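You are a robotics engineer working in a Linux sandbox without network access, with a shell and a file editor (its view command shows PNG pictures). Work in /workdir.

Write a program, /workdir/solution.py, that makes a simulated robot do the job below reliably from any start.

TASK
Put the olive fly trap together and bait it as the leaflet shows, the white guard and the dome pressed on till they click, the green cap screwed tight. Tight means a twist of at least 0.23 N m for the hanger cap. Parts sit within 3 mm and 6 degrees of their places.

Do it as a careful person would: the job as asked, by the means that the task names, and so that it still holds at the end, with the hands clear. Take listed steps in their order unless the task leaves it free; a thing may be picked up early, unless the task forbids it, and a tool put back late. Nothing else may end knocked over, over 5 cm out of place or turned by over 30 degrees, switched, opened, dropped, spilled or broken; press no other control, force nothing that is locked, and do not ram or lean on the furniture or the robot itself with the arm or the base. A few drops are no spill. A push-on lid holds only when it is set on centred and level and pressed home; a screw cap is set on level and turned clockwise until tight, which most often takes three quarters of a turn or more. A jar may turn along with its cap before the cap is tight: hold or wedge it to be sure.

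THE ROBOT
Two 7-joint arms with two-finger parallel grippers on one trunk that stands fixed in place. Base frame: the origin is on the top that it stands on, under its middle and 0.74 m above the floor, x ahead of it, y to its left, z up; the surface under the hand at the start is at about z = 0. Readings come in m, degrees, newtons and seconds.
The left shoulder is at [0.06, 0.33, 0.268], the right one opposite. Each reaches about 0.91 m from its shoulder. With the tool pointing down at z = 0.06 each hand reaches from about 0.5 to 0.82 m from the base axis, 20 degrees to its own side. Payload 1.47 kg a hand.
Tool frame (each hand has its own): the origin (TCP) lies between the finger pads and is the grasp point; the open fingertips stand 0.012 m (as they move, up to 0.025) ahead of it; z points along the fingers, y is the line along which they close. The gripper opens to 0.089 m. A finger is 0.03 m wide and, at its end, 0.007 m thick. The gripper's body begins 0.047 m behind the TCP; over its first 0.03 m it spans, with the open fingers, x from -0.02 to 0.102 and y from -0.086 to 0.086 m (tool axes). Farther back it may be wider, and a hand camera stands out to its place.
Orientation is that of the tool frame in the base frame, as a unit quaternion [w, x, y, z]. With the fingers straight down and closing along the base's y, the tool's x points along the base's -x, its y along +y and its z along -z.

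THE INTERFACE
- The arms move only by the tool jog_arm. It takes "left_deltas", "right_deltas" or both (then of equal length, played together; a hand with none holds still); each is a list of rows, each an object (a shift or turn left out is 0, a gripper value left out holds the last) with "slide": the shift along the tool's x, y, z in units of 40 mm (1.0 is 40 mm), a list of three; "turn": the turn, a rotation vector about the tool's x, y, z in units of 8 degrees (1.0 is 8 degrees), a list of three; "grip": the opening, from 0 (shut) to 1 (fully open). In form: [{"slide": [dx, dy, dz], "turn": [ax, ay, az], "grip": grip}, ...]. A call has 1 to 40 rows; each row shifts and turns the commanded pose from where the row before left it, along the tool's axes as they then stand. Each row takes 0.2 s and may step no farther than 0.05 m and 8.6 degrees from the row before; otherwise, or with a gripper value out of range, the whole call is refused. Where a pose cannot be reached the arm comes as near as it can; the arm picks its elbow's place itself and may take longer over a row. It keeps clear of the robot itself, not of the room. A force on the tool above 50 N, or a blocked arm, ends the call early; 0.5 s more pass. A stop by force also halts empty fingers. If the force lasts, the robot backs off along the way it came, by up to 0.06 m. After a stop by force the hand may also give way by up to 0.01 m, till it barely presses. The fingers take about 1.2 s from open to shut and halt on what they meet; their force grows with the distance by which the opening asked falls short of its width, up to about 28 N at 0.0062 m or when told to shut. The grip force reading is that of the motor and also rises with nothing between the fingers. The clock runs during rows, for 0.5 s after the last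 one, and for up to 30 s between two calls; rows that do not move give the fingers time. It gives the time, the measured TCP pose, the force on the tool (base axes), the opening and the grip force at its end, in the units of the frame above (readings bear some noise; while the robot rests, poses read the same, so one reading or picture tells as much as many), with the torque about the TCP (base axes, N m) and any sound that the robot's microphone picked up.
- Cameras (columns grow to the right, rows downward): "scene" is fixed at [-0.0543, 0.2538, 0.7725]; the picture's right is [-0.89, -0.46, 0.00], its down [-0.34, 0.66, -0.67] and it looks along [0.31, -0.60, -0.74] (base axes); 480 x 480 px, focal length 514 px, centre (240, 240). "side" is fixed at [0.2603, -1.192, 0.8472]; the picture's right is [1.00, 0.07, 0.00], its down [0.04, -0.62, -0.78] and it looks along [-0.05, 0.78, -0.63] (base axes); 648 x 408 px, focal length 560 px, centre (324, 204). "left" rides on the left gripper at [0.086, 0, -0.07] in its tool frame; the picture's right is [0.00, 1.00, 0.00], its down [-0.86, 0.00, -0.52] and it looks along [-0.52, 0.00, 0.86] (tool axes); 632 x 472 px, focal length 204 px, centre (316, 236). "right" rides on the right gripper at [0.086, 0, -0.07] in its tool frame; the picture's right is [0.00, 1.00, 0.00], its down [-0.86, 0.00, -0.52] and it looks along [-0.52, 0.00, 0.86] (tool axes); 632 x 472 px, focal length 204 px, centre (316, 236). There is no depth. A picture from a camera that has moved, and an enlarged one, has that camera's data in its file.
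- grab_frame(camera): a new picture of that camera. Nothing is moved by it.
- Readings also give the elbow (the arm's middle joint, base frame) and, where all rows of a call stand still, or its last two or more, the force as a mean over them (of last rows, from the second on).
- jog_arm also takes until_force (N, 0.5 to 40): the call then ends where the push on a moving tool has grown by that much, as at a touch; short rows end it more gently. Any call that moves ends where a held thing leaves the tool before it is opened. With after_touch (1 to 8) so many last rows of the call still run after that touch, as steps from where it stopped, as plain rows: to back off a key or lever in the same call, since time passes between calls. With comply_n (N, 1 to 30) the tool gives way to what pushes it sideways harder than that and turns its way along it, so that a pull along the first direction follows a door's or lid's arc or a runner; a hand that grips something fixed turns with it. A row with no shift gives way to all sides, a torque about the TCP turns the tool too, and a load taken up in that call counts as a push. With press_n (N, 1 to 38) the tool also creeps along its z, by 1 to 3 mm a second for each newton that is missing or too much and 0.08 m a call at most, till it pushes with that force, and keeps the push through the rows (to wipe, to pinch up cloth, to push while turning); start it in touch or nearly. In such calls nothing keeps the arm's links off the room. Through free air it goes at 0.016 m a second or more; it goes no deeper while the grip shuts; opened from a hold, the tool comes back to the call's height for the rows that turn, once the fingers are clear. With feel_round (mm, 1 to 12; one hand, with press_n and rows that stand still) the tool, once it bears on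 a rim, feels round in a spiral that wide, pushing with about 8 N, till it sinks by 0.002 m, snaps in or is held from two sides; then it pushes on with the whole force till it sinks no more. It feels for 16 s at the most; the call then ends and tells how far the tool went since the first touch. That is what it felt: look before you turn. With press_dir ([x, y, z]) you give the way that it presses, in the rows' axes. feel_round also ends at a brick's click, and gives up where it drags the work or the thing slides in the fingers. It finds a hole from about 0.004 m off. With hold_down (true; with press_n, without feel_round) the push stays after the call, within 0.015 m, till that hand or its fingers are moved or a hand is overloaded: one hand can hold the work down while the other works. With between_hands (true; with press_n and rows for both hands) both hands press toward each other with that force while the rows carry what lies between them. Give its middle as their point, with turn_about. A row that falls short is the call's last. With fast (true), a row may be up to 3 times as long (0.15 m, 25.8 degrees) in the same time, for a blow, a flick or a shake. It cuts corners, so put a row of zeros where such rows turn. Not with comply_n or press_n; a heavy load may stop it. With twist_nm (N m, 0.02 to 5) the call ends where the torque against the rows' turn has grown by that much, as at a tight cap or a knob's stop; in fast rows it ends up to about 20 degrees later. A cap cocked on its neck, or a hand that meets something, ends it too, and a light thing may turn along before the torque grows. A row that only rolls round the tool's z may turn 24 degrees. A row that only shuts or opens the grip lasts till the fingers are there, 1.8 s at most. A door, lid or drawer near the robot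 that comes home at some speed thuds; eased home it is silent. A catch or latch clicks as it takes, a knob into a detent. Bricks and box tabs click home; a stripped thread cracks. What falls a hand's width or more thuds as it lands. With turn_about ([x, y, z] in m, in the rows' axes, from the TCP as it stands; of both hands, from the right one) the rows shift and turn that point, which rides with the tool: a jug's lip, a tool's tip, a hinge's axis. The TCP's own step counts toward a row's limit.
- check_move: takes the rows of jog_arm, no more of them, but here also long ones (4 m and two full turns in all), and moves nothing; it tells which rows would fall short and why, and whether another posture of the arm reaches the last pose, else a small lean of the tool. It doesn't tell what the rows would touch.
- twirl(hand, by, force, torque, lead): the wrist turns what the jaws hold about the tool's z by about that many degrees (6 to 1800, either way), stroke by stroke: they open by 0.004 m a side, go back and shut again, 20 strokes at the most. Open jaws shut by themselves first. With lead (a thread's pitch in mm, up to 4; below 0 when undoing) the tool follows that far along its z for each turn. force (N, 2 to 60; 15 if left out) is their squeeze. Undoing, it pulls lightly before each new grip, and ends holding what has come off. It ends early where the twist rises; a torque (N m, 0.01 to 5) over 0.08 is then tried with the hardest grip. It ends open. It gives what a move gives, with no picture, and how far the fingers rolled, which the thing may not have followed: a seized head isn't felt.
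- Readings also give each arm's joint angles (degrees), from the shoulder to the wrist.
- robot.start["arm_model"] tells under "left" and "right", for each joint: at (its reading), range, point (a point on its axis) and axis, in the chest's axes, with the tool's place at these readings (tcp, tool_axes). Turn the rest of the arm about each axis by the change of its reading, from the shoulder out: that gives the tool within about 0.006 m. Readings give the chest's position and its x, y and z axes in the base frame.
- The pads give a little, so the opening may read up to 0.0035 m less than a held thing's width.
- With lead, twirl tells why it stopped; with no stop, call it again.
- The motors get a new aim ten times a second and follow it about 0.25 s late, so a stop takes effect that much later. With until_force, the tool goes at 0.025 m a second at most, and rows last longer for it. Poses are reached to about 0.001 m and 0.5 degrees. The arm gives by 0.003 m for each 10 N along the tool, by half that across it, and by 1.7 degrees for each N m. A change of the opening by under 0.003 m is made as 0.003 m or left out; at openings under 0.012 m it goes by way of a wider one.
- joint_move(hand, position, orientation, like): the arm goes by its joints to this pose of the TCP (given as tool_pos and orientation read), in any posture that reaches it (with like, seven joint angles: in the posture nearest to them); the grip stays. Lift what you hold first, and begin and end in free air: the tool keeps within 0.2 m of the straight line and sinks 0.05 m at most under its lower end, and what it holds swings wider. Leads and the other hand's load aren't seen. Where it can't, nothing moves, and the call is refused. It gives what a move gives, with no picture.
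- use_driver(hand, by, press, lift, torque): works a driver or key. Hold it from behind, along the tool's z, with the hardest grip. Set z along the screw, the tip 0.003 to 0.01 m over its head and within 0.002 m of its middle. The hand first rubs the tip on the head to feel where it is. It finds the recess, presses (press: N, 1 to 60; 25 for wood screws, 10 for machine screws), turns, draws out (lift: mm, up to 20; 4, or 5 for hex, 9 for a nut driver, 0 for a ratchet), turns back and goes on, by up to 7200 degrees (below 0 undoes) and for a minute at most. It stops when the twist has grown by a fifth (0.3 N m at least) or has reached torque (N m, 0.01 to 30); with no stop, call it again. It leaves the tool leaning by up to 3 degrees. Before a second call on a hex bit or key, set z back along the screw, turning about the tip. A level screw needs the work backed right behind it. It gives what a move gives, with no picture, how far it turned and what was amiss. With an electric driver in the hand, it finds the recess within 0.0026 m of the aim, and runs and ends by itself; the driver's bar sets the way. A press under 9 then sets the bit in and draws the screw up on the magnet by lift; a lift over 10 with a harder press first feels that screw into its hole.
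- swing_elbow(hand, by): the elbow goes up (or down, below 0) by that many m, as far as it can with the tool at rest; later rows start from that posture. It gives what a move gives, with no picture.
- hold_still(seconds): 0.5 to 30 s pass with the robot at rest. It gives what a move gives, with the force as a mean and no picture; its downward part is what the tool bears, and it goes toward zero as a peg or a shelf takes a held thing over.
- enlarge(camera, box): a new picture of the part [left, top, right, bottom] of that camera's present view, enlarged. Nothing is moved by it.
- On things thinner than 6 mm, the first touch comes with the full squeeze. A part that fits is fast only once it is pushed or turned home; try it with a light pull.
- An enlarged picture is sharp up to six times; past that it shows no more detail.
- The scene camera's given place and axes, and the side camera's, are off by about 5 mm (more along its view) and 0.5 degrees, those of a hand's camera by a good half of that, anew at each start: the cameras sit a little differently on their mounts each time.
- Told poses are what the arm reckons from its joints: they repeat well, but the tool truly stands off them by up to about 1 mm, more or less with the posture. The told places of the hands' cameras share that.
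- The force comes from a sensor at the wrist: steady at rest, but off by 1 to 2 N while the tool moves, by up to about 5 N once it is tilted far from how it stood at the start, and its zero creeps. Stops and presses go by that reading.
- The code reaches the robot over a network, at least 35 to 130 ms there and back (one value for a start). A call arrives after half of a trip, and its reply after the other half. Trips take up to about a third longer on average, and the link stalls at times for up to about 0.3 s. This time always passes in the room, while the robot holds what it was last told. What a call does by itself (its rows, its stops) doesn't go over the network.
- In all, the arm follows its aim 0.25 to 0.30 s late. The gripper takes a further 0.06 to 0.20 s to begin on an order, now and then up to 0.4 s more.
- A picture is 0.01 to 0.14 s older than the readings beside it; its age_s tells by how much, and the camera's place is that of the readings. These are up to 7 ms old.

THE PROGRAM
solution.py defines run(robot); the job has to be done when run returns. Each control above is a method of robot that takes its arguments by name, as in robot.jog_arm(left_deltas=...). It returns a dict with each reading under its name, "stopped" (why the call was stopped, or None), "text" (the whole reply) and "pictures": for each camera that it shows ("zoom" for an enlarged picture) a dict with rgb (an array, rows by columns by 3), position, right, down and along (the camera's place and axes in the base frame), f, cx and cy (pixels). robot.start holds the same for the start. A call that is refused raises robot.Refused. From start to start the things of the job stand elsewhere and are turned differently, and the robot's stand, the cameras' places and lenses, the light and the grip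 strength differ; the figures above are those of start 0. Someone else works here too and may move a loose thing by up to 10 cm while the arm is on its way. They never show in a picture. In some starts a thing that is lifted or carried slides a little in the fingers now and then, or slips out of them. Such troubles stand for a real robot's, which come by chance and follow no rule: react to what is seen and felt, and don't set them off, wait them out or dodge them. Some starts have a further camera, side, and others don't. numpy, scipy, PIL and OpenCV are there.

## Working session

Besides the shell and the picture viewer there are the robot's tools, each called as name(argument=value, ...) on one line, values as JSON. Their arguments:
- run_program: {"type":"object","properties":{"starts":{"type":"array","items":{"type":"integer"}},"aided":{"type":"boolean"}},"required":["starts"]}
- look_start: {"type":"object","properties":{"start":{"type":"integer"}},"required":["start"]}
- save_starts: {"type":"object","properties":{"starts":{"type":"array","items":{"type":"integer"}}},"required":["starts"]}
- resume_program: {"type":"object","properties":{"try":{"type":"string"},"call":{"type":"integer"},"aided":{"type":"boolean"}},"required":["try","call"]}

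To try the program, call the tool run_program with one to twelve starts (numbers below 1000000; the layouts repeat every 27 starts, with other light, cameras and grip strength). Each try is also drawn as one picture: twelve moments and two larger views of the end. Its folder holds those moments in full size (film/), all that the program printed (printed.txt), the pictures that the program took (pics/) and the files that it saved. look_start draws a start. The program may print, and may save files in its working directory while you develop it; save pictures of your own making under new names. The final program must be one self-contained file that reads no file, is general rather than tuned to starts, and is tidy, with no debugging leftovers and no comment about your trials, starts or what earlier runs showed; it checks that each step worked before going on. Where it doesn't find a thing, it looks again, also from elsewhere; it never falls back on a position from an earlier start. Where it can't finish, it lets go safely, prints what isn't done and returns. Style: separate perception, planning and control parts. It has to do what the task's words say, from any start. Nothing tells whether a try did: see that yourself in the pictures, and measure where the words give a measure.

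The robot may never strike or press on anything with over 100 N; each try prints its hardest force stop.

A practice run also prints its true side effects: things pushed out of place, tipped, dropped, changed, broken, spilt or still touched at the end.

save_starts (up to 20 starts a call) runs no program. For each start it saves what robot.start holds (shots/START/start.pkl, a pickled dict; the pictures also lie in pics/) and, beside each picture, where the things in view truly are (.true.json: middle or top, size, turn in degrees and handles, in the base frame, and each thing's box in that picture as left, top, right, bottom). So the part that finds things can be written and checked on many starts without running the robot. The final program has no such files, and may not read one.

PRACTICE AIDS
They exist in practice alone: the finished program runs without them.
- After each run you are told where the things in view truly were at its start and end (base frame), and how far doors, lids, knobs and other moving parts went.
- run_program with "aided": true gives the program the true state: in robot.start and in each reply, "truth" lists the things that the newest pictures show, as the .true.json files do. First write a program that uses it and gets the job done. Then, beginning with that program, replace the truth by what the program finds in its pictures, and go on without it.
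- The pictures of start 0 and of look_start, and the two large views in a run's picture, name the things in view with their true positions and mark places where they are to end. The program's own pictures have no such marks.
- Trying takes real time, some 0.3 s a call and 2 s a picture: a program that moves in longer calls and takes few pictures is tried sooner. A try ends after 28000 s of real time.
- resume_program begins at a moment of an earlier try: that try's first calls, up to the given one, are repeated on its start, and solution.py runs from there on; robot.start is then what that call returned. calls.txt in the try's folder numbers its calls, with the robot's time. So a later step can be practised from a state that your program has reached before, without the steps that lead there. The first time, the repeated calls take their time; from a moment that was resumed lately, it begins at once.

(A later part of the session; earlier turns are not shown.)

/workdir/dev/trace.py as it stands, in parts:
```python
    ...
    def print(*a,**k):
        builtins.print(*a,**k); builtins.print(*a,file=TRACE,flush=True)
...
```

```bash
cd /workdir && for d in runs/029_* runs/028_*; do echo "== $d"; grep -n "feel_down<insert" $d/trace.txt | tail -1 | cut -c1-200;  grep -n "shut<pick" $d/trace.txt | tail -1 | cut -c1-200; done
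```

```text
== runs/029_start28
218:   358.5 l feel_down<insert<bring       p[355.9, 280.9, 166.6] y-135 l  0 w50.4 F[0.1, 0.6, 0.0] Tz0.00 q3 -24 q6 56 q7 66 stopped in row 8 (left hand): the force on the tool changed by as much as
211:   344.5 l shut<pick<take_something     p[311.5, -201.1, 35.0] y  60 l -0 w50.4 F[0.0, 0.4, -0.6] Tz-0.01 q3 2 q6 45 q7 -55  
== runs/029_start30
229:   367.7 l feel_down<insert<bring       p[285.8, 46.3, 165.7] y  90 l  0 w50.5 F[0.2, 0.4, 0.4] Tz0.01 q3 -4 q6 52 q7 -38 stopped in row 8 (left hand): the force on the tool changed by as much as 
222:   356.3 l shut<pick<take_something     p[325.2, -215.9, 34.3] y  60 l -0 w50.5 F[0.2, 0.5, 0.8] Tz0.00 q3 3 q6 47 q7 -54  
== runs/029_start31
317:   475.0 r feel_down<insert<bring       p[223.3, -82.9, 166.7] y-180 l  0 w49.9 F[-0.2, 0.0, 0.8] Tz0.00 q3 4 q6 55 q7 54 stopped in row 8 (right hand): the force on the tool changed by as much as
310:   464.6 r shut<pick<take_something     p[360.1, 42.4, 34.9] y-180 l  0 w49.9 F[-0.1, 0.0, 0.3] Tz-0.01 q3 2 q6 33 q7 52  
== runs/029_start32
225:   360.9 l feel_down<insert<bring       p[191.1, 13.8, 166.4] y-255 l  0 w50.0 F[0.1, 0.5, 0.4] Tz-0.02 q3 1 q6 52 q7 -8 stopped in row 8 (left hand): the force on the tool changed by as much as w
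218:   348.8 l shut<pick<take_something     p[374.5, -222.0, 34.8] y  60 l -0 w50.0 F[0.3, -0.3, -0.1] Tz0.00 q3 3 q6 51 q7 -58  
== runs/029_start33
288:   485.7 l feel_down<insert<bring       p[223.3, 171.0, 166.8] y-225 l  0 w50.0 F[0.1, -0.3, 0.0] Tz-0.01 q3 -5 q6 64 q7 2 stopped in row 8 (left hand): the force on the tool changed by as much as
281:   473.6 l shut<pick<take_something     p[281.2, -174.0, 34.5] y  60 l  0 w50.4 F[0.2, -0.1, 0.3] Tz-0.01 q3 4 q6 40 q7 -52  
== runs/029_start34
243:   383.6 l feel_down<insert<bring       p[314.8, 175.6, 169.8] y  90 l  0 w50.3 F[0.3, 0.0, -1.5] Tz0.01 q3 -10 q6 56 q7 -53 stopped in row 7 (left hand): the force on the tool changed by as much 
228:   363.4 l shut<pick<take_something     p[329.4, -257.2, 34.8] y  60 l  0 w50.3 F[-0.3, 0.2, 0.1] Tz0.02 q3 3 q6 53 q7 -53  
== runs/029_start35
229:   370.6 l feel_down<insert<bring       p[316.6, 180.5, 166.6] y  90 l -0 w49.9 F[0.7, 0.4, -0.2] Tz-0.02 q3 -12 q6 55 q7 -54 stopped in row 8 (left hand): the force on the tool changed by as much
222:   357.8 l shut<pick<take_something     p[372.0, -276.5, 34.7] y  60 l  0 w49.9 F[0.3, 0.3, -0.3] Tz-0.02 q3 2 q6 60 q7 -56  
== runs/029_start36
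241:   377.8 r feel_down<insert<bring       p[285.1, 161.0, 166.5] y-135 l -0 w50.0 F[-0.1, 0.5, -0.3] Tz0.01 q3 113 q6 65 q7 -3 stopped in row 8 (right hand): the force on the tool changed by as much
233:   358.6 r shut<pick<take_something     p[246.9, -719.5, 34.8] y-195 l  0 w50.0 F[-0.2, 0.3, -0.1] Tz0.01 q3 2 q6 30 q7 -49  
== runs/029_start37
286:   456.0 l feel_down<insert<bring       p[189.4, 85.4, 166.7] y-255 l  0 w50.0 F[-0.3, 0.8, 0.6] Tz0.01 q3 1 q6 57 q7 -14 stopped in row 8 (left hand): the force on the tool changed by as much as 
279:   443.7 l shut<pick<take_something     p[321.6, -274.6, 35.0] y-240 l  0 w50.0 F[-0.1, 0.2, 0.3] Tz0.00 q3 2 q6 55 q7 7  
== runs/029_start38
253:   391.3 r feel_down<insert<bring       p[311.5, -178.2, 166.4] y-180 l  0 w50.1 F[1.1, 0.5, -0.3] Tz0.00 q3 24 q6 57 q7 18 stopped in row 8 (right hand): the force on the tool changed by as much 
246:   378.8 r shut<pick<take_something     p[270.8, -545.6, 34.9] y  75 l  0 w50.1 F[0.7, 0.1, 0.1] Tz0.00 q3 2 q6 23 q7 59  
== runs/029_start39
259:   403.7 l feel_down<insert<bring       p[277.8, 186.8, 167.2] y-210 l -0 w50.2 F[0.6, -0.6, -0.5] Tz0.01 q3 -9 q6 59 q7 9 stopped in row 7 (left hand): the force on the tool changed by as much as
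244:   383.9 l shut<pick<take_something     p[339.9, -164.8, 34.6] y-225 l -0 w50.2 F[0.1, -0.3, 0.1] Tz0.01 q3 1 q6 42 q7 16  
== runs/029_start40
282:   421.5 l feel_down<insert<bring       p[310.5, 189.9, 166.3] y  90 l -0 w50.4 F[0.0, 0.7, 0.5] Tz0.00 q3 -11 q6 56 q7 -55 stopped in row 8 (left hand): the force on the tool changed by as much a
275:   408.6 l shut<pick<take_something     p[337.2, -265.7, 34.5] y  60 l -0 w50.4 F[-0.1, 0.6, 0.2] Tz0.00 q3 2 q6 54 q7 -54  
== runs/028_start12
235:   368.7 l feel_down<insert<bring       p[273.7, 189.3, 166.5] y-225 l -0 w50.0 F[0.1, -0.7, -0.3] Tz-0.02 q3 -12 q6 60 q7 -4 stopped in row 7 (left hand): the force on the tool changed by as much
228:   356.4 l shut<pick<take_something     p[306.9, -198.9, 34.8] y  60 l -0 w50.0 F[0.1, -0.3, 0.3] Tz0.00 q3 -0 q6 44 q7 -55  
== runs/028_start13
248:   408.7 l feel_down<insert<bring       p[315.1, 185.3, 166.6] y  90 l -0 w49.9 F[-0.3, 0.3, 0.5] Tz0.02 q3 -11 q6 55 q7 -55 stopped in row 8 (left hand): the force on the tool changed by as much 
233:   387.2 l shut<pick<take_something     p[337.2, -241.5, 35.0] y  60 l -0 w49.9 F[-0.1, -0.4, 0.1] Tz0.01 q3 1 q6 51 q7 -55  
== runs/028_start2
248:   397.9 l feel_down<insert<bring       p[215.1, -51.0, 166.5] y-255 l  0 w50.4 F[-0.1, -0.6, -0.3] Tz-0.01 q3 -0 q6 52 q7 -7 stopped in row 8 (left hand): the force on the tool changed by as much
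241:   386.5 l shut<pick<take_something     p[342.3, -296.6, 34.9] y  60 l  0 w50.4 F[-0.3, -0.4, -0.1] Tz-0.01 q3 3 q6 61 q7 -53  
== runs/028_start4
308:   457.4 l feel_down<insert<bring       p[226.0, -79.1, 166.9] y-255 l -0 w50.2 F[-0.3, 0.7, 0.4] Tz0.00 q3 -3 q6 52 q7 -7 stopped in row 8 (left hand): the force on the tool changed by as much as
301:   446.3 l shut<pick<take_something     p[361.1, -306.4, 35.0] y  60 l -0 w50.2 F[-0.4, 0.3, 0.3] Tz-0.01 q3 2 q6 65 q7 -55  
== runs/028_start5
241:   376.1 l feel_down<insert<bring       p[192.7, 14.7, 166.6] y-255 l  0 w50.5 F[-0.1, -0.4, 0.1] Tz0.00 q3 8 q6 52 q7 -11 stopped in row 8 (left hand): the force on the tool changed by as much as
226:   355.2 l shut<pick<take_something     p[343.4, -316.1, 34.9] y-195 l  0 w50.5 F[0.0, -0.1, 0.4] Tz0.01 q3 0 q6 66 q7 51  
== runs/028_start6
341:   587.3 r feel_down<insert<bring       p[221.7, 180.4, 167.3] y-180 l  0 w50.0 F[0.4, 0.1, 0.8] Tz-0.01 q3 4 q6 57 q7 73 stopped in row 8 (right hand): the force on the tool changed by as much as
334:   575.9 r shut<pick<take_something     p[282.9, 27.0, 35.0] y-105 l -0 w50.5 F[0.1, -0.2, 0.6] Tz-0.01 q3 4 q6 29 q7 -15  
== runs/028_start8
241:   399.3 l feel_down<insert<bring       p[317.1, 178.7, 166.4] y-270 l  0 w49.9 F[-1.2, 0.0, -0.1] Tz0.00 q3 -11 q6 55 q7 -54 stopped in row 8 (left hand): the force on the tool changed by as much
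234:   386.2 l shut<pick<take_something     p[376.8, -273.8, 34.3] y  60 l  0 w49.9 F[-1.2, 0.1, -0.1] Tz0.00 q3 2 q6 59 q7 -57  
== runs/028_start9
229:   402.4 r feel_down<insert<bring       p[254.3, 145.9, 166.4] y-135 l  0 w50.4 F[0.3, -0.2, 0.7] Tz0.01 q3 58 q6 59 q7 38 stopped in row 8 (right hand): the force on the tool changed by as much a
221:   382.2 r shut<pick<take_something     p[254.5, -722.1, 34.6] y  60 l  0 w50.4 F[0.1, 0.0, 0.2] Tz0.00 q3 -2 q6 30 q7 55  
```

```bash
cd /workdir && cat dev/lib2.py | head -80; cat show.sh; cat s5.py; ls runs/029_start34 runs/029_start34/pics | head -30; grep -n "" runs/029_start34/calls.txt | sed -n 290,310p | cut -c1-250
```

```text
exec(open('/workdir/dev/lib.py').read())
import json
def truth_of(start):
    out={}
    for f in glob.glob(f'/workdir/shots/{start%27}/pics/*.true.json'):
        for t in json.load(open(f))['things']: out[(t['name'],tuple(np.round(t['centre'],2)))]=t
    return list(out.values())
def setup2(run,stock=True):
    d=load(run); arms=arms_of(d['start']); c=FakeControl(); c.l=d['log'][0]; w=World(np.vstack([mast_spheres(),column_spheres(arms)]))
    class R(FakeRobot):
        def __init__(s,c,d): s.c=c; s.start={'pictures':{h:picture(next(l for l in d['log'] if l['hand']==h)) for h in HANDS}}
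    e=Eyes(R(c,d),c,arms,w); shots=[]
    for l in d['log']:
        if l['tag']!='survey': break
        c.l=l; shots.append(e.shoot(l['hand']))
    if stock: e.take_stock(shots)
    else: S=d['stock']; e.table_colours,e.mounts,w.leaflet_front,w.box_front=S['colours'],S['mounts'],S['leaflet'],S['boxes']
    return d,c,w,e,shots,arms
def restore(w,state):
    for t,f,s in zip(w.things,state['frames'],state['seats']): t.frame,t.seat=f,s
NEW=sorted((os.path.basename(os.path.dirname(p)) for p in glob.glob('/workdir/runs/02[4-9]*/log.pkl')+glob.glob('/workdir/runs/0[3-9]*/log.pkl')),key=lambda r:(int(r.split('start')[1]),r))
cut -c1-${2:-190} $1/printed.txt | grep -v -e '^chest' -e '^zoom' -e want -e took -e '^jm' -e '^mv.*None {}' -e '^ \[' | awk '!/^     / || !seen[$0]++'
import sys,glob,re
for f in sorted(glob.glob(f'runs/{sys.argv[1]}*/trace.txt'),key=lambda f:int(re.search(r'start(\d+)',f)[1])):
    L=open(f).read().split('\n'); print('==',f.split('/')[1],end=' ')
    q3=[abs(float(m[1])) for l in L if (m:=re.search(r'q3 (-?\d+)',l))][8:]; q6=[float(m[1]) for l in L if (m:=re.search(r'q6 (-?\d+)',l))]
    print('max q3 %.0f min q6 %.0f'%(max(q3),min(q6)),'CANNOT',sum('CANNOT' in l for l in L),'picks',sum('shut<pick' in l for l in L),'nudges',sum(re.search(r' [lr] insert<bring',l) is not None for l in L),'presses',sum('press_till_click' in l for l in L),'regrips',sum('shut<grip_cap' in l for l in L))
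    for l in L:
        if 'CHANGED' in l or 'LOST' in l or 'BUG' in l or ('-> False' in l and 'sits' in l) or (l and l[0]!=' ' and not l.startswith(('The','real'))): print('   ',re.sub(' +',' ',l)[:150])
        elif '-> True' in l and 'sits' not in l: print('   ',re.sub(' +',' ',l)[:150])
runs/029_start34:
calls.txt
film
film.png
log.pkl
pics
printed.txt
solution.py
trace.txt

runs/029_start34/pics:
000_left.json
000_left.png
000_right.json
000_right.png
000_scene.json
000_scene.png
000_side.json
000_side.png
011_left.json
011_left.png
014_left.json
014_left.png
016_left.json
016_left.png
022_right.json
022_right.png
024_right.json
024_right.png
027_right.json
290:290 375.6 s jog_arm
291:291 376.4 s jog_arm
292:292 376.4 s check_move
293:293 376.5 s check_move
294:294 377.5 s jog_arm
295:295 377.5 s enlarge
296:296 377.6 s enlarge
297:297 378.5 s jog_arm
298:298 380.5 s jog_arm
299:299 381.6 s jog_arm
300:300 383.6 s jog_arm
301:301 384.3 s jog_arm
302:302 384.4 s check_move
303:303 384.5 s check_move
304:304 385.5 s jog_arm
305:305 385.5 s enlarge
306:306 385.6 s enlarge
307:307 386.1 s check_move
308:308 387.1 s jog_arm
309:309 387.1 s check_move
310:310 388.3 s jog_arm
```

```bash
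cd /workdir && python s5.py 029 | cut -c1-220 | grep -v "nowhere" | head -120
```

```text
== 029_start28 max q3 49 min q6 17 CANNOT 1 picks 9 nudges 0 presses 3 regrips 5
     #13 watch lure cage -> True lure cage [-2.3, -11.4, 7.1] turn 125
     #12 glance -> True base [-0.0, 2.5, 0.0] turn 0; dome [-1.9, -1.8, 0.0] turn 0; lure cage [13.8, -75.8, 0.0] turn 0; tablet [1.4, 1.8, 0.0] turn 0
    tablet: things are not where they were
== 029_start30 max q3 38 min q6 26 CANNOT 0 picks 9 nudges 1 presses 4 regrips 5
     #7 watch tablet -> True tablet [-48.2, -29.1, 0.0] turn 0
    tablet: it is not where it was
== 029_start31 max q3 35 min q6 14 CANNOT 0 picks 13 nudges 0 presses 4 regrips 5
     #13 watch tablet -> True tablet [-3.4, -14.5, 0.0] turn 0
    tablet: it is not where it was
     #14 glance -> True tablet [-19.0, -67.2, 0.0] turn 0
    tablet: things are not where they were
    tablet: it slipped out of the fingers
     #21 glance -> True tablet at [185.0, -81.0, 14.0] tilt 0 h 0
    dome: it slipped out of the fingers
     #38 glance -> True base [-2.3, 2.4, 0.0] turn 0; dome at [303.0, -205.0, 54.0] tilt 0 h 0
     #66 watch hanger cap -> True hanger cap [-4.9, 6.7, 4.9] turn 90
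    hanger cap: it is not where it was
     #74 hold hanger cap -> CHANGED [-1.5, -0.0, 1.4] lean -0 
== 029_start32 max q3 38 min q6 27 CANNOT 0 picks 10 nudges 0 presses 3 regrips 5
== 029_start33 max q3 30 min q6 20 CANNOT 0 picks 11 nudges 0 presses 4 regrips 5
     #23 watch bee guard -> True bee guard LOST
    bee guard: it is not where it was
     #24 glance -> True bee guard at [279.0, 377.0, 7.0] tilt 0 h 0
    lure cage: the arm fell short
     #42 hold lure cage -> CHANGED [-3.1, -0.0, -3.5] lean -0 
     #46 hold lure cage -> CHANGED [-1.1, 0.0, 1.7] lean -0 
== 029_start34 max q3 106 min q6 22 CANNOT 0 picks 9 nudges 2 presses 3 regrips 0
     #49 hold hanger cap -> CHANGED [-3.5, 0.0, 4.1] lean 0 
     #58 watch base -> True base LOST
    hanger cap: the trap is not where it was
     #78 watch base -> True base LOST
     #151 glance hanger cap -> True base at [427.0, -104.0, 21.0] tilt 0 h 0
     #154 watch base -> True base LOST
    hanger cap: the trap is not where it was
     #157 glance hanger cap -> True base at [478.0, -5.0, 21.0] tilt 0 h 0
     #159 hold hanger cap -> CHANGED [-6.8, 0.0, -8.3] lean 0 
     #160 watch base -> True base LOST
    hanger cap: the trap is not where it was
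    Stopped: hanger cap did not work out. Not done: hanger cap.
    withdrawing: the arm stopped in row 11 (left hand): the force on the tool passed its limit at 60 N (the readings are from after the stop); the command
    withdrawing: the arm stopped in row 4 (left hand): the force on the tool passed its limit at 63 N (the readings are from after the stop); the commande
== 029_start35 max q3 48 min q6 13 CANNOT 0 picks 10 nudges 0 presses 3 regrips 5
== 029_start36 max q3 128 min q6 25 CANNOT 0 picks 10 nudges 1 presses 2 regrips 5
== 029_start37 max q3 67 min q6 14 CANNOT 0 picks 12 nudges 0 presses 4 regrips 5
     #11 watch tablet -> True tablet [23.4, 14.6, 0.0] turn 0
    tablet: it is not where it was
     #12 glance -> True tablet [62.3, 37.1, 0.0] turn 0
    tablet: things are not where they were
     #27 hold tablet -> CHANGED [-0.3, 0.0, 1.6] lean -0 
    dome: it slipped out of the fingers
     #39 glance -> True dome at [339.0, -24.0, 54.0] tilt 0 h 0
    hanger cap: it slipped out of the fingers
     #65 glance -> True hanger cap at [321.0, -275.0, 20.0] tilt 0 h 0
== 029_start38 max q3 81 min q6 19 CANNOT 1 picks 11 nudges 0 presses 3 regrips 5
     #7 watch base -> True base [-54.4, 26.3, 0.0] turn 0
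    tablet: it is not where it was
== 029_start39 max q3 29 min q6 30 CANNOT 0 picks 11 nudges 1 presses 3 regrips 5
     #14 hold tablet -> CHANGED [-0.2, -0.0, 2.8] lean 0 
     #55 hold hanger cap -> CHANGED [-0.5, 0.0, 2.0] lean 0 
     #56 glance -> True hanger cap [22.6, 10.8, 0.0] turn 27
    hanger cap: things are not where they were
== 029_start40 max q3 100 min q6 24 CANNOT 0 picks 11 nudges 1 presses 2 regrips 5
    tablet: it slipped out of the fingers
     #19 glance -> True tablet at [392.0, -74.0, 10.0] tilt 0 h 0
     #28 sits tablet -> False base [-0.5, -0.4, 0.0] turn 0
    tablet: it does not show in its place
     #48 watch lure cage -> True lure cage [-8.5, -51.1, 0.0] turn 0
    lure cage: it is not where it was
     #50 watch lure cage -> True lure cage [-2.6, -17.5, 0.0] turn 0
    lure cage: it is not where it was
     #66 hold hanger cap -> CHANGED [-1.6, 0.0, 1.1] lean -0 
```

```bash
cd /workdir && ls runs/029_start34/pics | grep png | sed -n '52,66p' | tr '\n' ' '; cat > m2.py <<'E'
import sys,cv2,numpy as np
out=sys.argv[1]; cols=int(sys.argv[2]); ims=[cv2.imread(f) for f in sys.argv[3:]]
ims=[cv2.resize(i,(480,360)) for i in ims]
for i,f in zip(ims,sys.argv[3:]): cv2.putText(i,f.split('/')[-1],(4,14),0,0.45,(0,255,255),1)
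while len(ims)%cols: ims.append(ims[0]*0)
cv2.imwrite(out,np.vstack([np.hstack(ims[i:i+cols]) for i in range(0,len(ims),cols)]))
E
cd runs/029_start34/pics; python /workdir/m2.py /workdir/v/a.png 3 $(ls 28[0-9]_*.png 29[0-9]_*.png 30[0-7]_*.png)
```

```text
309_zoom.png 313_zoom.png 319_zoom.png 336_left.png 338_zoom.png 341_zoom.png 348_zoom.png 349_zoom.png 358_zoom.png 359_zoom.png 368_zoom.png 369_zoom.png 377_left.png 380_left.png 383_left.png 
```

View /workdir/v/a.png

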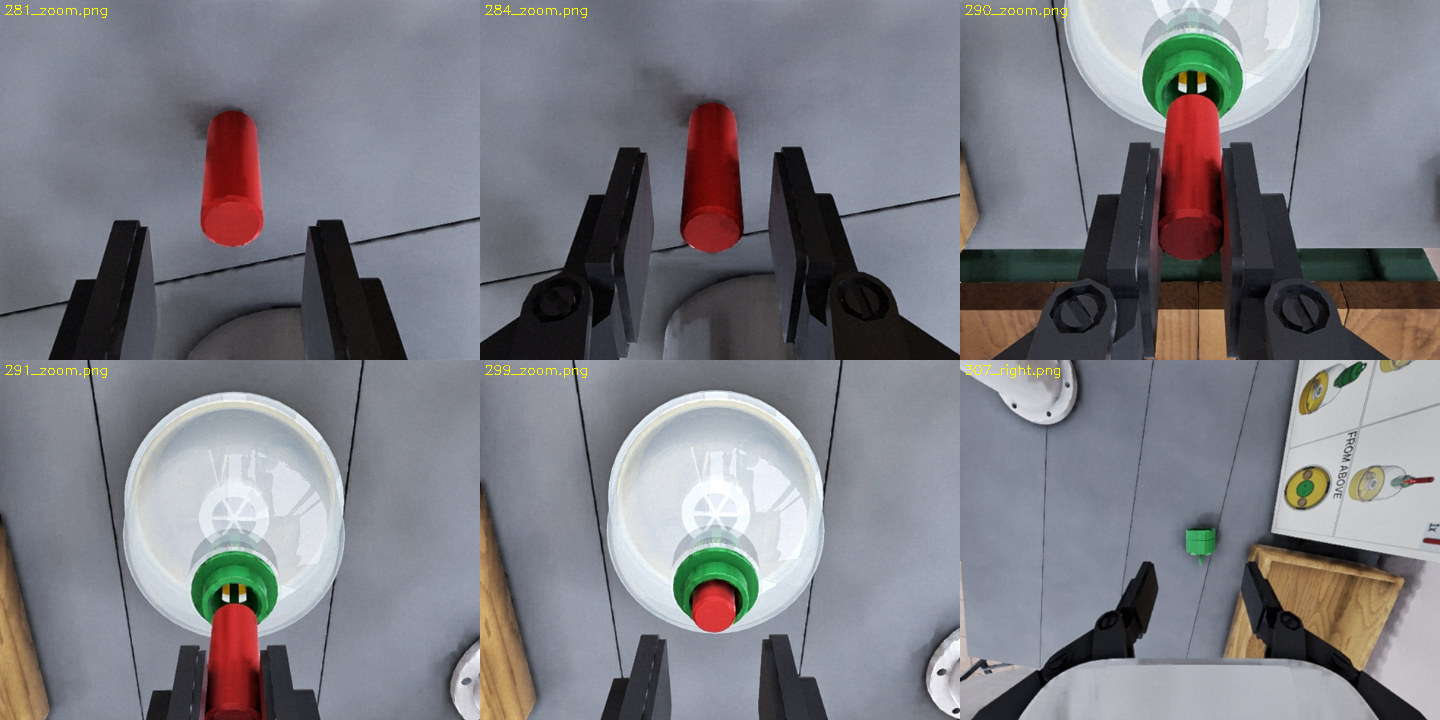

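```bash
cd /workdir/runs/029_start34/pics; python /workdir/m2.py /workdir/v/a.png 3 341_zoom.png 348_zoom.png 349_zoom.png 358_zoom.png 368_zoom.png 369_zoom.png
```

```text
(no output)
```

View /workdir/v/a.png

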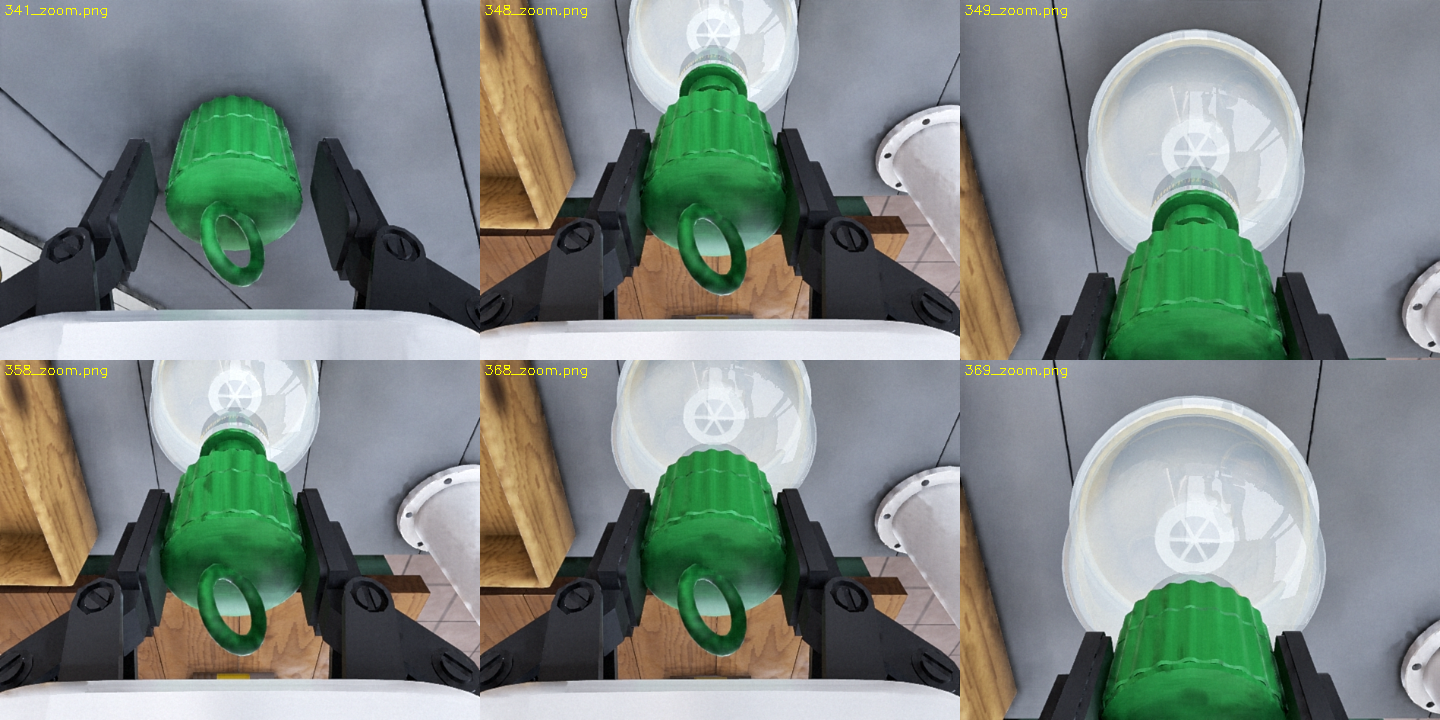

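```bash
cd /workdir && cat > solution.py <<'E'
def run(robot):
    def show(tag,r): print(tag,[round(x*1000,1) for x in r['left_tool_pos']],r['left_force'],r['left_ft_torque'],r.get('stopped') and r['stopped'][:60],r.get('heard'))
    show('s',robot.start)
    for i in range(16):
        r=robot.jog_arm(left_deltas=[{'slide':[0,0,0.025]},{},{}]); show('down',r)
        if r['left_force'][2]>14: break
    for i in range(8):
        r=robot.jog_arm(left_deltas=[{'slide':[0,0,-0.05]},{},{}]); show('up',r)
E
```

```text
(no output)
```

resume_program(try="029_start34", call=289)

```text
start 34: the program ran to its end; ended at 398 s after 24 calls; force stops 0; side effects: trap top is still touched; picture: runs/030_start34/film.png
truly, at the start (base frame, m): fly trap base middle [0.155, -0.14, 0.021], turned 43.0 degrees; bait tablet middle [0.4, -0.019, 0.01], turned -114.0 degrees; bait tablet middle [0.334, -0.188, 0.01], turned -118.0 degrees; lure cage middle [0.197, 0.031, 0.024], turned -167.0 degrees; scent lure middle [0.132, -0.008, 0.026], turned -114.0 degrees; bee guard middle [0.369, -0.311, 0.007], turned -92.0 degrees; trap dome middle [0.207, -0.447, 0.054], turned -112.0 degrees; hanger cap middle [0.377, -0.538, 0.025], turned -77.0 degrees; fly trap leaflet middle [0.569, -0.264, 0.133], turned -82.0 degrees; right harvest box middle [0.59, -0.69, 0.038], turned -88.0 degrees; left harvest box middle [0.59, 0.19, 0.038], turned -92.0 degrees
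truly, at the end (base frame, m): fly trap base middle [0.315, 0.174, 0.03], turned 43.0 degrees; bait tablet middle [0.344, 0.2, 0.023], turned -175.0 degrees; bait tablet middle [0.285, 0.146, 0.023], turned -104.0 degrees; lure cage middle [0.315, 0.173, 0.137], turned 178.0 degrees; scent lure middle [0.315, 0.172, 0.143], turned 160.0 degrees; bee guard middle [0.315, 0.174, 0.049], turned -32.0 degrees; trap dome middle [0.315, 0.173, 0.093], turned -22.0 degrees; hanger cap middle [0.315, 0.173, 0.174], turned 133.0 degrees; left harvest box middle [0.59, 0.19, 0.038], turned -92.0 degrees
s [315.5, 174.1, 178.0] [-0.1, 0.1, -0.3] [-0.02, 0.0, 0.01] None None
down [315.4, 173.9, 177.1] [-0.1, -0.1, 0.1] [0.03, -0.01, 0.01] None None
down [315.5, 174.2, 175.9] [-0.1, 0.1, -0.1] [-0.01, -0.02, 0.0] None None
down [315.4, 174.1, 174.7] [-0.4, -0.2, -0.1] [0.04, -0.06, 0.01] None None
down [315.3, 174.2, 173.7] [0.1, -0.3, -0.3] [0.06, 0.02, 0.01] None None
down [315.4, 174.1, 172.6] [-0.1, -0.1, -0.3] [0.03, 0.0, 0.01] None None
down [315.4, 174.3, 171.7] [0.0, -0.1, -0.2] [0.02, 0.0, 0.02] None None
down [315.4, 174.3, 170.5] [-0.3, -0.2, -0.2] [0.03, -0.05, 0.01] None None
down [315.4, 174.2, 170.5] [-0.4, -0.2, -0.2] [0.03, -0.05, 0.01] None None
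down [315.5, 174.1, 169.5] [-0.2, -0.4, 0.1] [-0.01, -0.04, 0.01] None None
down [315.2, 174.5, 167.9] [-0.3, 0.4, -0.3] [-0.01, -0.04, 0.01] None None
down [315.4, 174.4, 167.9] [-0.4, 0.6, 2.2] [-0.05, 0.02, 0.0] None None
down [315.5, 174.3, 167.9] [-1.5, 1.3, 4.9] [-0.03, 0.05, 0.0] None None
down [316.0, 174.1, 167.9] [-2.2, 1.4, 6.9] [0.01, 0.06, 0.0] None None
down [316.0, 174.1, 167.9] [-2.2, 0.5, 8.4] [0.03, 0.09, 0.01] None None
down [316.0, 174.1, 167.9] [-2.9, 0.6, 10.7] [0.1, 0.14, 0.01] None None
down [316.1, 174.1, 167.9] [-3.9, 1.7, 12.8] [0.06, 0.15, 0.01] None None
up [316.1, 174.1, 167.9] [-2.3, 0.5, 8.5] [0.0, 0.08, 0.01] None None
up [316.0, 174.1, 168.0] [-0.3, -0.9, 3.9] [-0.03, 0.0, 0.01] None None
up [315.2, 174.8, 168.0] [-0.2, -0.5, 0.4] [-0.02, -0.04, 0.02] None None
up [315.2, 174.5, 169.6] [-0.6, -0.1, -2.0] [0.02, -0.1, 0.01] None None
up [315.1, 174.3, 171.6] [-0.2, 0.1, -1.9] [-0.01, -0.02, 0.01] None None
up [315.0, 174.6, 173.1] [-0.4, 0.2, -2.3] [-0.02, -0.03, 0.0] None None
up [315.2, 174.6, 175.7] [-0.1, 0.0, -1.8] [0.01, -0.02, 0.0] None None
up [315.4, 174.4, 177.3] [-0.1, 0.0, -1.6] [0.0, -0.01, 0.0] None None
```

```bash
cd /workdir && for d in runs/029_* runs/028_* runs/025_*; do grep -B6 -A9 -E " [lr] insert<bring" $d/trace.txt | grep -E "hold |feel_down<insert.*stopped| insert<bring|watch" | cut -c1-130 | sed "s|^|${d#runs/} |"; done | grep -v start34 | head -70
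```

```text
029_start30      #11 hold tablet -> same  
029_start30      #12 watch base -> False  base [2.7, -0.9, 0.0] turn 1
029_start30     99.9 l feel_down<insert<bring       p[320.6, 47.4, 47.0] y-174 l -0 w20.5 F[-0.4, -0.1, -0.1] Tz-0.01 q3 -5 q6 29 q7 52 stoppe
029_start30    100.8 l insert<bring<mount           p[320.1, 47.8, 57.3] y-174 l -0 w20.5 F[-0.1, 0.1, 0.1] Tz-0.01 q3 -5 q6 31 q7 53  
029_start30      #13 hold tablet -> same  
029_start30      #14 watch base -> False  base [0.9, -0.9, 0.0] turn 1
029_start30    109.3 l feel_down<insert<bring       p[321.6, 46.3, 41.5] y-175 l  0 w20.5 F[-0.4, 0.1, 1.0] Tz0.00 q3 -4 q6 28 q7 51 stopped i
029_start36      #28 hold bee guard -> same  
029_start36      #29 watch base -> False  base [-0.1, 0.2, 0.0] turn 0
029_start36    197.4 l feel_down<insert<bring       p[282.9, 159.5, 66.3] y-225 l  0 w42.4 F[0.3, -0.4, -0.1] Tz0.01 q3 -11 q6 32 q7 -3 stoppe
029_start36    198.2 l insert<bring<mount           p[281.9, 160.2, 76.9] y-225 l  0 w42.4 F[0.0, -0.4, -0.3] Tz0.00 q3 -11 q6 35 q7 -3  
029_start36      #30 hold bee guard -> same  
029_start36      #31 watch base -> False  base [0.1, 0.0, 0.0] turn 0
029_start36    204.6 l feel_down<insert<bring       p[281.1, 158.8, 61.3] y-225 l -0 w42.4 F[0.0, -0.2, 0.9] Tz0.00 q3 -11 q6 31 q7 -3 stopped
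029_start39      #61 hold hanger cap -> same  
029_start39      #62 watch base -> False  base [0.3, 0.3, 0.0] turn 0
029_start39    395.3 l feel_down<insert<bring       p[278.5, 186.5, 171.4] y-210 l -0 w50.2 F[0.3, 0.1, -0.2] Tz0.02 q3 -9 q6 60 q7 9 stopped 
029_start39    396.1 l insert<bring<mount           p[277.8, 186.9, 181.3] y-210 l -0 w50.2 F[0.2, -0.1, -0.1] Tz0.02 q3 -9 q6 62 q7 9  
029_start39      #63 hold hanger cap -> same  
029_start39      #64 watch base -> False  base [0.2, 0.0, 0.0] turn 0
029_start39    403.7 l feel_down<insert<bring       p[277.8, 186.8, 167.2] y-210 l -0 w50.2 F[0.6, -0.6, -0.5] Tz0.01 q3 -9 q6 59 q7 9 stopped
029_start40      #24 hold tablet -> same  
029_start40      #25 watch base -> False  base [0.4, 0.3, 0.0] turn 3
029_start40    147.9 r feel_down<insert<bring       p[279.5, 171.1, 46.3] y-147 l -0 w20.4 F[0.3, -0.5, -0.1] Tz-0.01 q3 4 q6 42 q7 35 stopped
029_start40    148.7 r insert<bring<mount           p[279.5, 170.8, 56.3] y-147 l -0 w20.4 F[0.2, -0.3, -0.2] Tz-0.01 q3 4 q6 43 q7 35  
029_start40      #26 hold tablet -> same  
029_start40      #27 watch base -> False  base [-0.8, -0.7, 0.0] turn 0
029_start40    156.8 r feel_down<insert<bring       p[278.0, 169.7, 41.4] y-147 l  0 w20.4 F[0.2, -0.1, 0.6] Tz-0.01 q3 4 q6 40 q7 35 stopped 
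028_start13      #61 hold hanger cap -> same  
028_start13      #62 watch base -> False  base [0.0, -0.1, 0.0] turn 0
028_start13    399.8 l feel_down<insert<bring       p[316.1, 186.4, 170.5] y-270 l  0 w49.9 F[-0.4, 0.4, 0.1] Tz0.02 q3 -11 q6 56 q7 -55 stopp
028_start13    400.6 l insert<bring<mount           p[315.7, 186.4, 180.5] y-270 l  0 w49.9 F[-0.3, 0.0, -0.5] Tz0.01 q3 -10 q6 58 q7 -55  
028_start13      #63 hold hanger cap -> same  
028_start13      #64 watch base -> False  base [0.4, -0.5, 0.0] turn 0
028_start13    408.7 l feel_down<insert<bring       p[315.1, 185.3, 166.6] y  90 l -0 w49.9 F[-0.3, 0.3, 0.5] Tz0.02 q3 -11 q6 55 q7 -55 stopp
028_start4      #22 hold tablet -> same  
028_start4      #23 watch base -> False  base [-0.5, -1.8, 0.0] turn 0
028_start4    142.3 r feel_down<insert<bring       p[189.9, -80.5, 46.8] y-181 l  0 w20.5 F[0.3, 0.0, -0.1] Tz0.01 q3 -4 q6 27 q7 65 stopped 
028_start4    143.1 r insert<bring<mount           p[189.8, -81.0, 57.0] y-181 l  0 w20.5 F[0.1, 0.1, 0.0] Tz0.00 q3 -4 q6 30 q7 65  
028_start4      #24 hold tablet -> same  
028_start4      #25 watch base -> False  base [-1.1, 0.0, 0.0] turn 0
028_start4    151.1 r feel_down<insert<bring       p[189.1, -80.4, 41.7] y-181 l  0 w20.5 F[0.1, 0.0, 0.8] Tz0.01 q3 -3 q6 25 q7 64 stopped i
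028_start5      #21 hold bee guard -> same  
028_start5      #22 watch base -> False  base [-0.0, -0.6, 0.0] turn 0
028_start5    133.4 r feel_down<insert<bring       p[188.0, 14.2, 66.1] y-120 l  0 w42.4 F[0.0, -0.1, 0.3] Tz0.01 q3 12 q6 32 q7 9 stopped in
028_start5    134.2 r insert<bring<mount           p[187.9, 13.7, 76.7] y-120 l  0 w42.4 F[0.0, -0.1, 0.3] Tz-0.01 q3 12 q6 34 q7 9  
028_start5      #23 hold bee guard -> same  
028_start5      #24 watch base -> False  base [0.1, 0.4, 0.0] turn 0
028_start5    140.9 r feel_down<insert<bring       p[187.9, 13.9, 61.8] y-120 l  0 w42.4 F[0.1, -0.2, 0.8] Tz0.00 q3 12 q6 31 q7 10 stopped i
028_start5      #58 hold hanger cap -> same  
028_start5      #59 watch base -> False  base [1.1, -0.1, 0.0] turn 0
028_start5    367.4 l feel_down<insert<bring       p[193.2, 14.7, 170.3] y-255 l -0 w50.5 F[0.4, 0.0, 0.0] Tz0.01 q3 8 q6 53 q7 -11 stopped i
028_start5    368.2 l insert<bring<mount           p[193.2, 15.1, 180.6] y-255 l -0 w50.5 F[0.0, -0.2, 0.1] Tz0.01 q3 7 q6 55 q7 -11  
028_start5      #60 hold hanger cap -> same  
028_start5      #61 watch base -> False  base [-0.2, -0.1, 0.0] turn 0
028_start5    376.1 l feel_down<insert<bring       p[192.7, 14.7, 166.6] y-255 l  0 w50.5 F[-0.1, -0.4, 0.1] Tz0.00 q3 8 q6 52 q7 -11 stopped
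028_start6      #34 hold bee guard -> same  
028_start6      #35 watch base -> False  base [-0.5, 0.0, 0.0] turn 0
028_start6    253.6 r feel_down<insert<bring       p[221.0, 174.2, 66.1] y-105 l -0 w42.4 F[0.3, 0.1, 0.3] Tz0.00 q3 12 q6 42 q7 3 stopped in
028_start6    254.5 r insert<bring<mount           p[221.0, 173.5, 76.3] y-105 l -0 w42.4 F[0.2, 0.0, 0.6] Tz0.00 q3 13 q6 43 q7 2  
028_start6      #36 hold bee guard -> CHANGED [0.8, -0.0, -1.4] lean -0  
028_start6      #37 watch base -> False  base [-0.7, 0.0, 0.0] turn 0
028_start6    261.7 r feel_down<insert<bring       p[220.0, 173.1, 61.9] y-105 l -0 w42.4 F[0.2, 0.5, 0.8] Tz0.00 q3 13 q6 41 q7 3 stopped in
028_start8      #28 hold bee guard -> same  
028_start8      #29 watch base -> False  base [-0.8, -0.4, 0.0] turn 0
028_start8    206.2 l feel_down<insert<bring       p[311.5, 181.0, 66.0] y-150 l -0 w42.2 F[-1.1, -0.1, -0.4] Tz0.00 q3 -15 q6 32 q7 66 stopp
028_start8    207.0 l insert<bring<mount           p[310.9, 181.0, 76.4] y-150 l -0 w42.2 F[-0.8, -0.3, -0.3] Tz-0.01 q3 -14 q6 35 q7 67  
028_start8      #30 hold bee guard -> same  
028_start8      #31 watch base -> False  base [0.4, 0.3, 0.0] turn 0
028_start8    213.9 l feel_down<insert<bring       p[311.6, 181.2, 61.0] y-150 l -0 w42.2 F[-0.8, -0.2, -0.1] Tz0.00 q3 -15 q6 30 q7 66 stopp
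```

```bash
cd /workdir && grep -n -B32 -A16 "it does not show in its place" runs/029_start40/trace.txt | cut -c1-170; grep -B8 -A14 "the arm fell short" runs/029_start33/trace.txt | cut -c1-260
```

```text
67-   126.0 r lift_to<find_missing<bring   p[386.5, -17.1, 270.3] y-139 l -0 w0.0 F[-0.1, 0.0, 0.0] Tz-0.01 q3 22 q6 70 q7 1  
68-   127.2 r leap<find_missing<bring      p[365.2, -37.5, 270.0] y-136 l -0 w0.0 F[0.1, -0.1, -0.1] Tz-0.01 q3 0 q6 69 q7 0  
69-     #20 watch tablet -> False  tablet [-0.1, 0.7, 0.0] turn 0
70-     #19 glance  -> True  tablet at [392.0, -74.0, 10.0] tilt 0 h 0
71-   129.4 r open<pick<take_something     p[364.5, -37.9, 269.9] y-136 l -0 w38.9 F[-0.2, -0.2, 0.0] Tz-0.01 q3 0 q6 69 q7 0  
72-   130.8 r pick<take_something<bring    p[395.1, -70.8, 199.4] y-135 l  0 w38.9 F[0.0, -0.3, 0.2] Tz-0.01 q3 -3 q6 58 q7 -7  
73-     #21 glance  -> False  
74-   132.7 r pick<take_something<bring    p[394.3, -70.6, 72.2] y-135 l  0 w38.9 F[0.1, -0.3, -0.3] Tz-0.01 q3 -2 q6 36 q7 -8  
75-     #22 watch tablet -> False  tablet [0.6, 0.7, 0.0] turn 0
76-   133.6 r pick<take_something<bring    p[395.7, -70.0, 67.8] y-135 l  0 w38.9 F[0.0, -0.2, 0.0] Tz-0.01 q3 -2 q6 35 q7 -8  
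77-   135.8 r feel_down<pick<take_something p[395.1, -70.3, 37.2] y-135 l  0 w38.9 F[0.3, -0.3, -0.2] Tz-0.02 q3 -2 q6 30 q7 -8  
78-     #23 refine tablet -> None  tablet [-0.1, -0.0, 0.0] turn 0
79-   136.7 r pick<take_something<bring    p[395.2, -70.2, 37.6] y-135 l  0 w38.9 F[0.1, 0.0, 0.0] Tz-0.02 q3 -2 q6 30 q7 -8  
80-   138.1 r shut<pick<take_something     p[395.2, -70.2, 37.5] y-135 l  0 w20.4 F[0.2, -0.4, 0.2] Tz-0.02 q3 -2 q6 30 q7 -8  
81-   141.8 r line_up<insert<bring         p[278.2, 171.9, 91.0] y-149 l -0 w20.4 F[0.0, -0.3, 0.0] Tz-0.02 q3 3 q6 47 q7 37  
82-     #24 hold tablet -> same  
83-     #25 watch base -> False  base [0.4, 0.3, 0.0] turn 3
84-   142.9 r line_up<insert<bring         p[279.5, 171.2, 90.7] y-147 l -0 w20.4 F[-0.1, -0.3, 0.0] Tz-0.01 q3 4 q6 47 q7 34  
85-   145.5 r feel_down<insert<bring       p[279.2, 171.0, 53.1] y-147 l -0 w20.4 F[0.3, -0.3, -0.2] Tz-0.01 q3 4 q6 42 q7 35  
86-   146.6 r feel_down<insert<bring       p[279.1, 171.0, 49.1] y-147 l -0 w20.4 F[0.4, -0.3, -0.1] Tz-0.02 q3 4 q6 42 q7 35  
87-   147.9 r feel_down<insert<bring       p[279.5, 171.1, 46.3] y-147 l -0 w20.4 F[0.3, -0.5, -0.1] Tz-0.01 q3 4 q6 42 q7 35 stopped in row 4 (right hand): the force on 
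88-   148.7 r insert<bring<mount           p[279.5, 170.8, 56.3] y-147 l -0 w20.4 F[0.2, -0.3, -0.2] Tz-0.01 q3 4 q6 43 q7 35  
89-   149.9 r line_up<insert<bring         p[279.2, 170.0, 91.8] y-147 l  0 w20.4 F[0.3, -0.5, -0.3] Tz-0.01 q3 4 q6 47 q7 34  
90-     #26 hold tablet -> same  
91-     #27 watch base -> False  base [-0.8, -0.7, 0.0] turn 0
92-   151.0 r line_up<insert<bring         p[278.6, 170.0, 91.7] y-147 l  0 w20.4 F[0.2, -0.2, -0.1] Tz-0.01 q3 4 q6 47 q7 34  
93-   153.6 r feel_down<insert<bring       p[278.2, 170.0, 53.4] y-147 l  0 w20.4 F[0.1, -0.2, 0.2] Tz-0.02 q3 4 q6 42 q7 35  
94-   154.6 r feel_down<insert<bring       p[278.2, 170.0, 49.7] y-147 l  0 w20.4 F[0.3, -0.1, 0.1] Tz-0.01 q3 4 q6 42 q7 35  
95-   156.8 r feel_down<insert<bring       p[278.0, 169.7, 41.4] y-147 l  0 w20.4 F[0.2, -0.1, 0.6] Tz-0.01 q3 4 q6 40 q7 35 stopped in row 6 (right hand): the force on t
96-   157.8 r open<let_go<mount            p[278.0, 169.6, 41.3] y-147 l  0 w25.2 F[0.2, -0.3, 0.0] Tz-0.01 q3 4 q6 40 q7 35  
97-   159.2 r mount                        p[278.4, 169.6, 78.8] y-147 l  0 w25.2 F[0.3, -0.3, 0.0] Tz-0.01 q3 5 q6 45 q7 34  
98-     #28 sits tablet -> False  base [-0.5, -0.4, 0.0] turn 0
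99:tablet: it does not show in its place
100-   161.0 r back_off<regain              p[279.1, 169.7, 148.6] y-147 l  0 w25.2 F[0.4, -0.3, -0.1] Tz-0.01 q3 6 q6 55 q7 34  
101-   162.5 r lift_to<back_off<regain      p[279.5, 170.1, 199.7] y-147 l  0 w25.2 F[0.5, -0.5, 0.0] Tz-0.01 q3 6 q6 62 q7 34  
102-   163.9 r open<come_back<mount         p[279.5, 170.2, 199.6] y-147 l  0 w65.1 F[0.2, -0.4, 0.0] Tz-0.02 q3 6 q6 62 q7 34  
103-   167.6 r come_back<mount              p[309.4, 189.9, 121.5] y -71 l  0 w65.1 F[0.3, -0.4, 0.5] Tz-0.02 q3 13 q6 55 q7 -40  
104-     #29 watch base -> False  base [0.5, -0.6, 0.0] turn 0
105-     #30 sits tablet -> True  base [0.2, 0.2, 0.0] turn 0
106-   169.8 r lift_to<leap<way_to_grasp    p[308.6, 190.4, 200.9] y -71 l  0 w65.1 F[0.2, -0.4, 0.1] Tz-0.01 q3 15 q6 66 q7 -41  
107-   171.5 r leap<way_to_grasp<take_something p[278.1, 34.4, 200.3] y -60 l  0 w65.1 F[0.4, -0.2, 0.0] Tz-0.03 q3 6 q6 58 q7 -61  
108-   172.6 r open<pick<take_something     p[278.4, 35.1, 200.2] y -60 l  0 w60.1 F[0.0, -0.3, 0.1] Tz-0.02 q3 6 q6 58 q7 -61  
109-   173.3 r pick<take_something<bring    p[278.4, 35.1, 200.3] y -60 l  0 w60.1 F[-0.1, -0.2, 0.0] Tz-0.02 q3 6 q6 58 q7 -61  
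110-     #31 glance  -> False  
111-   175.6 r pick<take_something<bring    p[278.5, 35.6, 62.0] y -60 l  0 w60.5 F[0.2, -0.5, -0.1] Tz-0.01 q3 7 q6 34 q7 -59  
112-     #32 watch bee guard -> False  bee guard [0.2, -0.1, 0.0] turn 0
113-   176.5 r pick<take_something<bring    p[278.6, 35.3, 57.3] y -60 l  0 w60.5 F[0.4, 0.0, 0.3] Tz-0.02 q3 1 q6 33 q7 -60  
114-   178.7 r feel_down<pick<take_something p[278.7, 35.5, 26.5] y -60 l  0 w60.1 F[0.0, -0.5, 0.1] Tz-0.01 q3 2 q6 28 q7 -60  
115-     #33 refine bee guard -> None  bee guard [-0.0, 0.3, 0.0] turn 0
   260.0 l leap<way_to_grasp<take_something p[50.1, 185.1, 199.4] y  15 l 40 w24.8 F[-0.5, -0.5, 0.0] Tz0.03 q3 -3 q6 98 q7 -27  
   261.5 l open<pick<take_something     p[50.2, 185.1, 199.4] y  15 l 40 w54.0 F[-0.5, -0.6, 0.0] Tz0.04 q3 -3 q6 98 q7 -27  
   262.3 l pick<take_something<bring    p[50.2, 185.1, 199.4] y  15 l 40 w54.0 F[-0.5, -0.5, -0.1] Tz0.03 q3 -3 q6 98 q7 -27  
     #38 glance  -> False  lure cage [3.1, 1.9, 0.0] turn 0
   264.3 l pick<take_something<bring    p[60.1, 188.9, 86.9] y  15 l 40 w54.0 F[-0.4, -0.5, 0.1] Tz0.03 q3 -5 q6 72 q7 -20  
     #39 watch lure cage -> False  lure cage [-0.5, -0.1, 0.0] turn 0
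   265.2 l pick<take_something<bring    p[63.2, 189.7, 83.5] y  15 l 40 w54.0 F[-0.6, -0.4, 0.1] Tz0.02 q3 -6 q6 71 q7 -20  
   268.4 l feel_down<pick<take_something p[90.4, 197.0, 49.0] y  15 l 40 w54.0 F[-0.5, -0.5, 0.0] Tz0.03 q3 -8 q6 62 q7 -18  {'left hand out of reach, approached as far as the arm can': "row 13 (row 13: the arm would meet the robot's body; short by 0.004 m and
lure cage: the arm fell short
   270.1 l back_off<regain              p[47.1, 185.2, 102.6] y  15 l 40 w54.0 F[-0.5, -0.4, -0.2] Tz0.02 q3 -4 q6 76 q7 -20  
   272.2 l lift_to<back_off<regain      p[48.3, 185.7, 199.8] y  15 l 40 w54.0 F[-0.6, -0.6, -0.1] Tz0.02 q3 -2 q6 98 q7 -28  
   274.5 l lift_to<leap<rest            p[47.9, 185.9, 250.6] y  15 l 40 w54.0 F[-0.4, -0.5, -0.2] Tz0.03 q3 -2 q6 106 q7 -30  
   277.2 l leap<rest<use                p[294.4, 96.7, 349.9] y-225 l  0 w54.0 F[0.0, -0.3, 0.0] Tz0.00 q3 1 q6 85 q7 -0  
   280.1 l leap<rest<use                p[179.5, 659.2, 350.1] y-110 l -0 w54.0 F[0.1, -0.3, 0.2] Tz-0.01 q3 -2 q6 84 q7 0  
   295.9 r leap<way_to_grasp<take_something p[99.8, 194.9, 200.5] y  45 l 30 w24.8 F[0.2, -0.4, 0.8] Tz0.05 q3 -4 q6 36 q7 -106  
   297.4 r open<pick<take_something     p[100.2, 194.8, 200.5] y  45 l 30 w54.0 F[0.4, -0.4, 0.8] Tz0.05 q3 -4 q6 36 q7 -106  
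   298.2 r pick<take_something<bring    p[100.2, 194.8, 200.6] y  45 l 30 w54.0 F[0.3, -0.4, 0.7] Tz0.05 q3 -4 q6 36 q7 -106  
     #40 glance  -> False  
   300.2 r pick<take_something<bring    p[100.3, 195.1, 86.8] y  45 l 30 w54.0 F[0.5, -0.6, 0.8] Tz0.06 q3 -1 q6 24 q7 -85  
     #41 watch lure cage -> False  lure cage [-1.5, -0.9, 0.0] turn 0
   301.2 r pick<take_something<bring    p[99.3, 193.9, 81.5] y  45 l 30 w54.0 F[0.5, -0.2, 0.6] Tz0.05 q3 -1 q6 23 q7 -84  
   303.8 r feel_down<pick<take_something p[98.8, 193.8, 44.0] y  45 l 30 w54.0 F[0.3, -0.3, 0.8] Tz0.03 q3 -3 q6 20 q7 -75  
     #42 refine lure cage -> None  
```

```bash
cd /workdir && cat > solution.py <<'E'
def run(robot):
    def show(tag,r): print(tag,r['time'],[round(x*1000,1) for x in r['left_tool_pos']],r['left_force'],r['left_ft_torque'],r.get('stopped') and r['stopped'][:60],r.get('heard'))
    show('s',robot.start)
    for f in (5,8,11):
        r=robot.jog_arm(left_deltas=[{}]*8,press_n=f); show('press',r)
    for i in range(5):
        r=robot.jog_arm(left_deltas=[{'slide':[0,0,-0.05]},{},{}]); show('up',r)
E
grep -n "39[45]\.[0-9] s" runs/029_start39/calls.txt; grep -n "399\.[0-9] s" runs/028_start13/calls.txt
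```

```text
313:313 395.3 s jog_arm
302:302 399.8 s jog_arm
```

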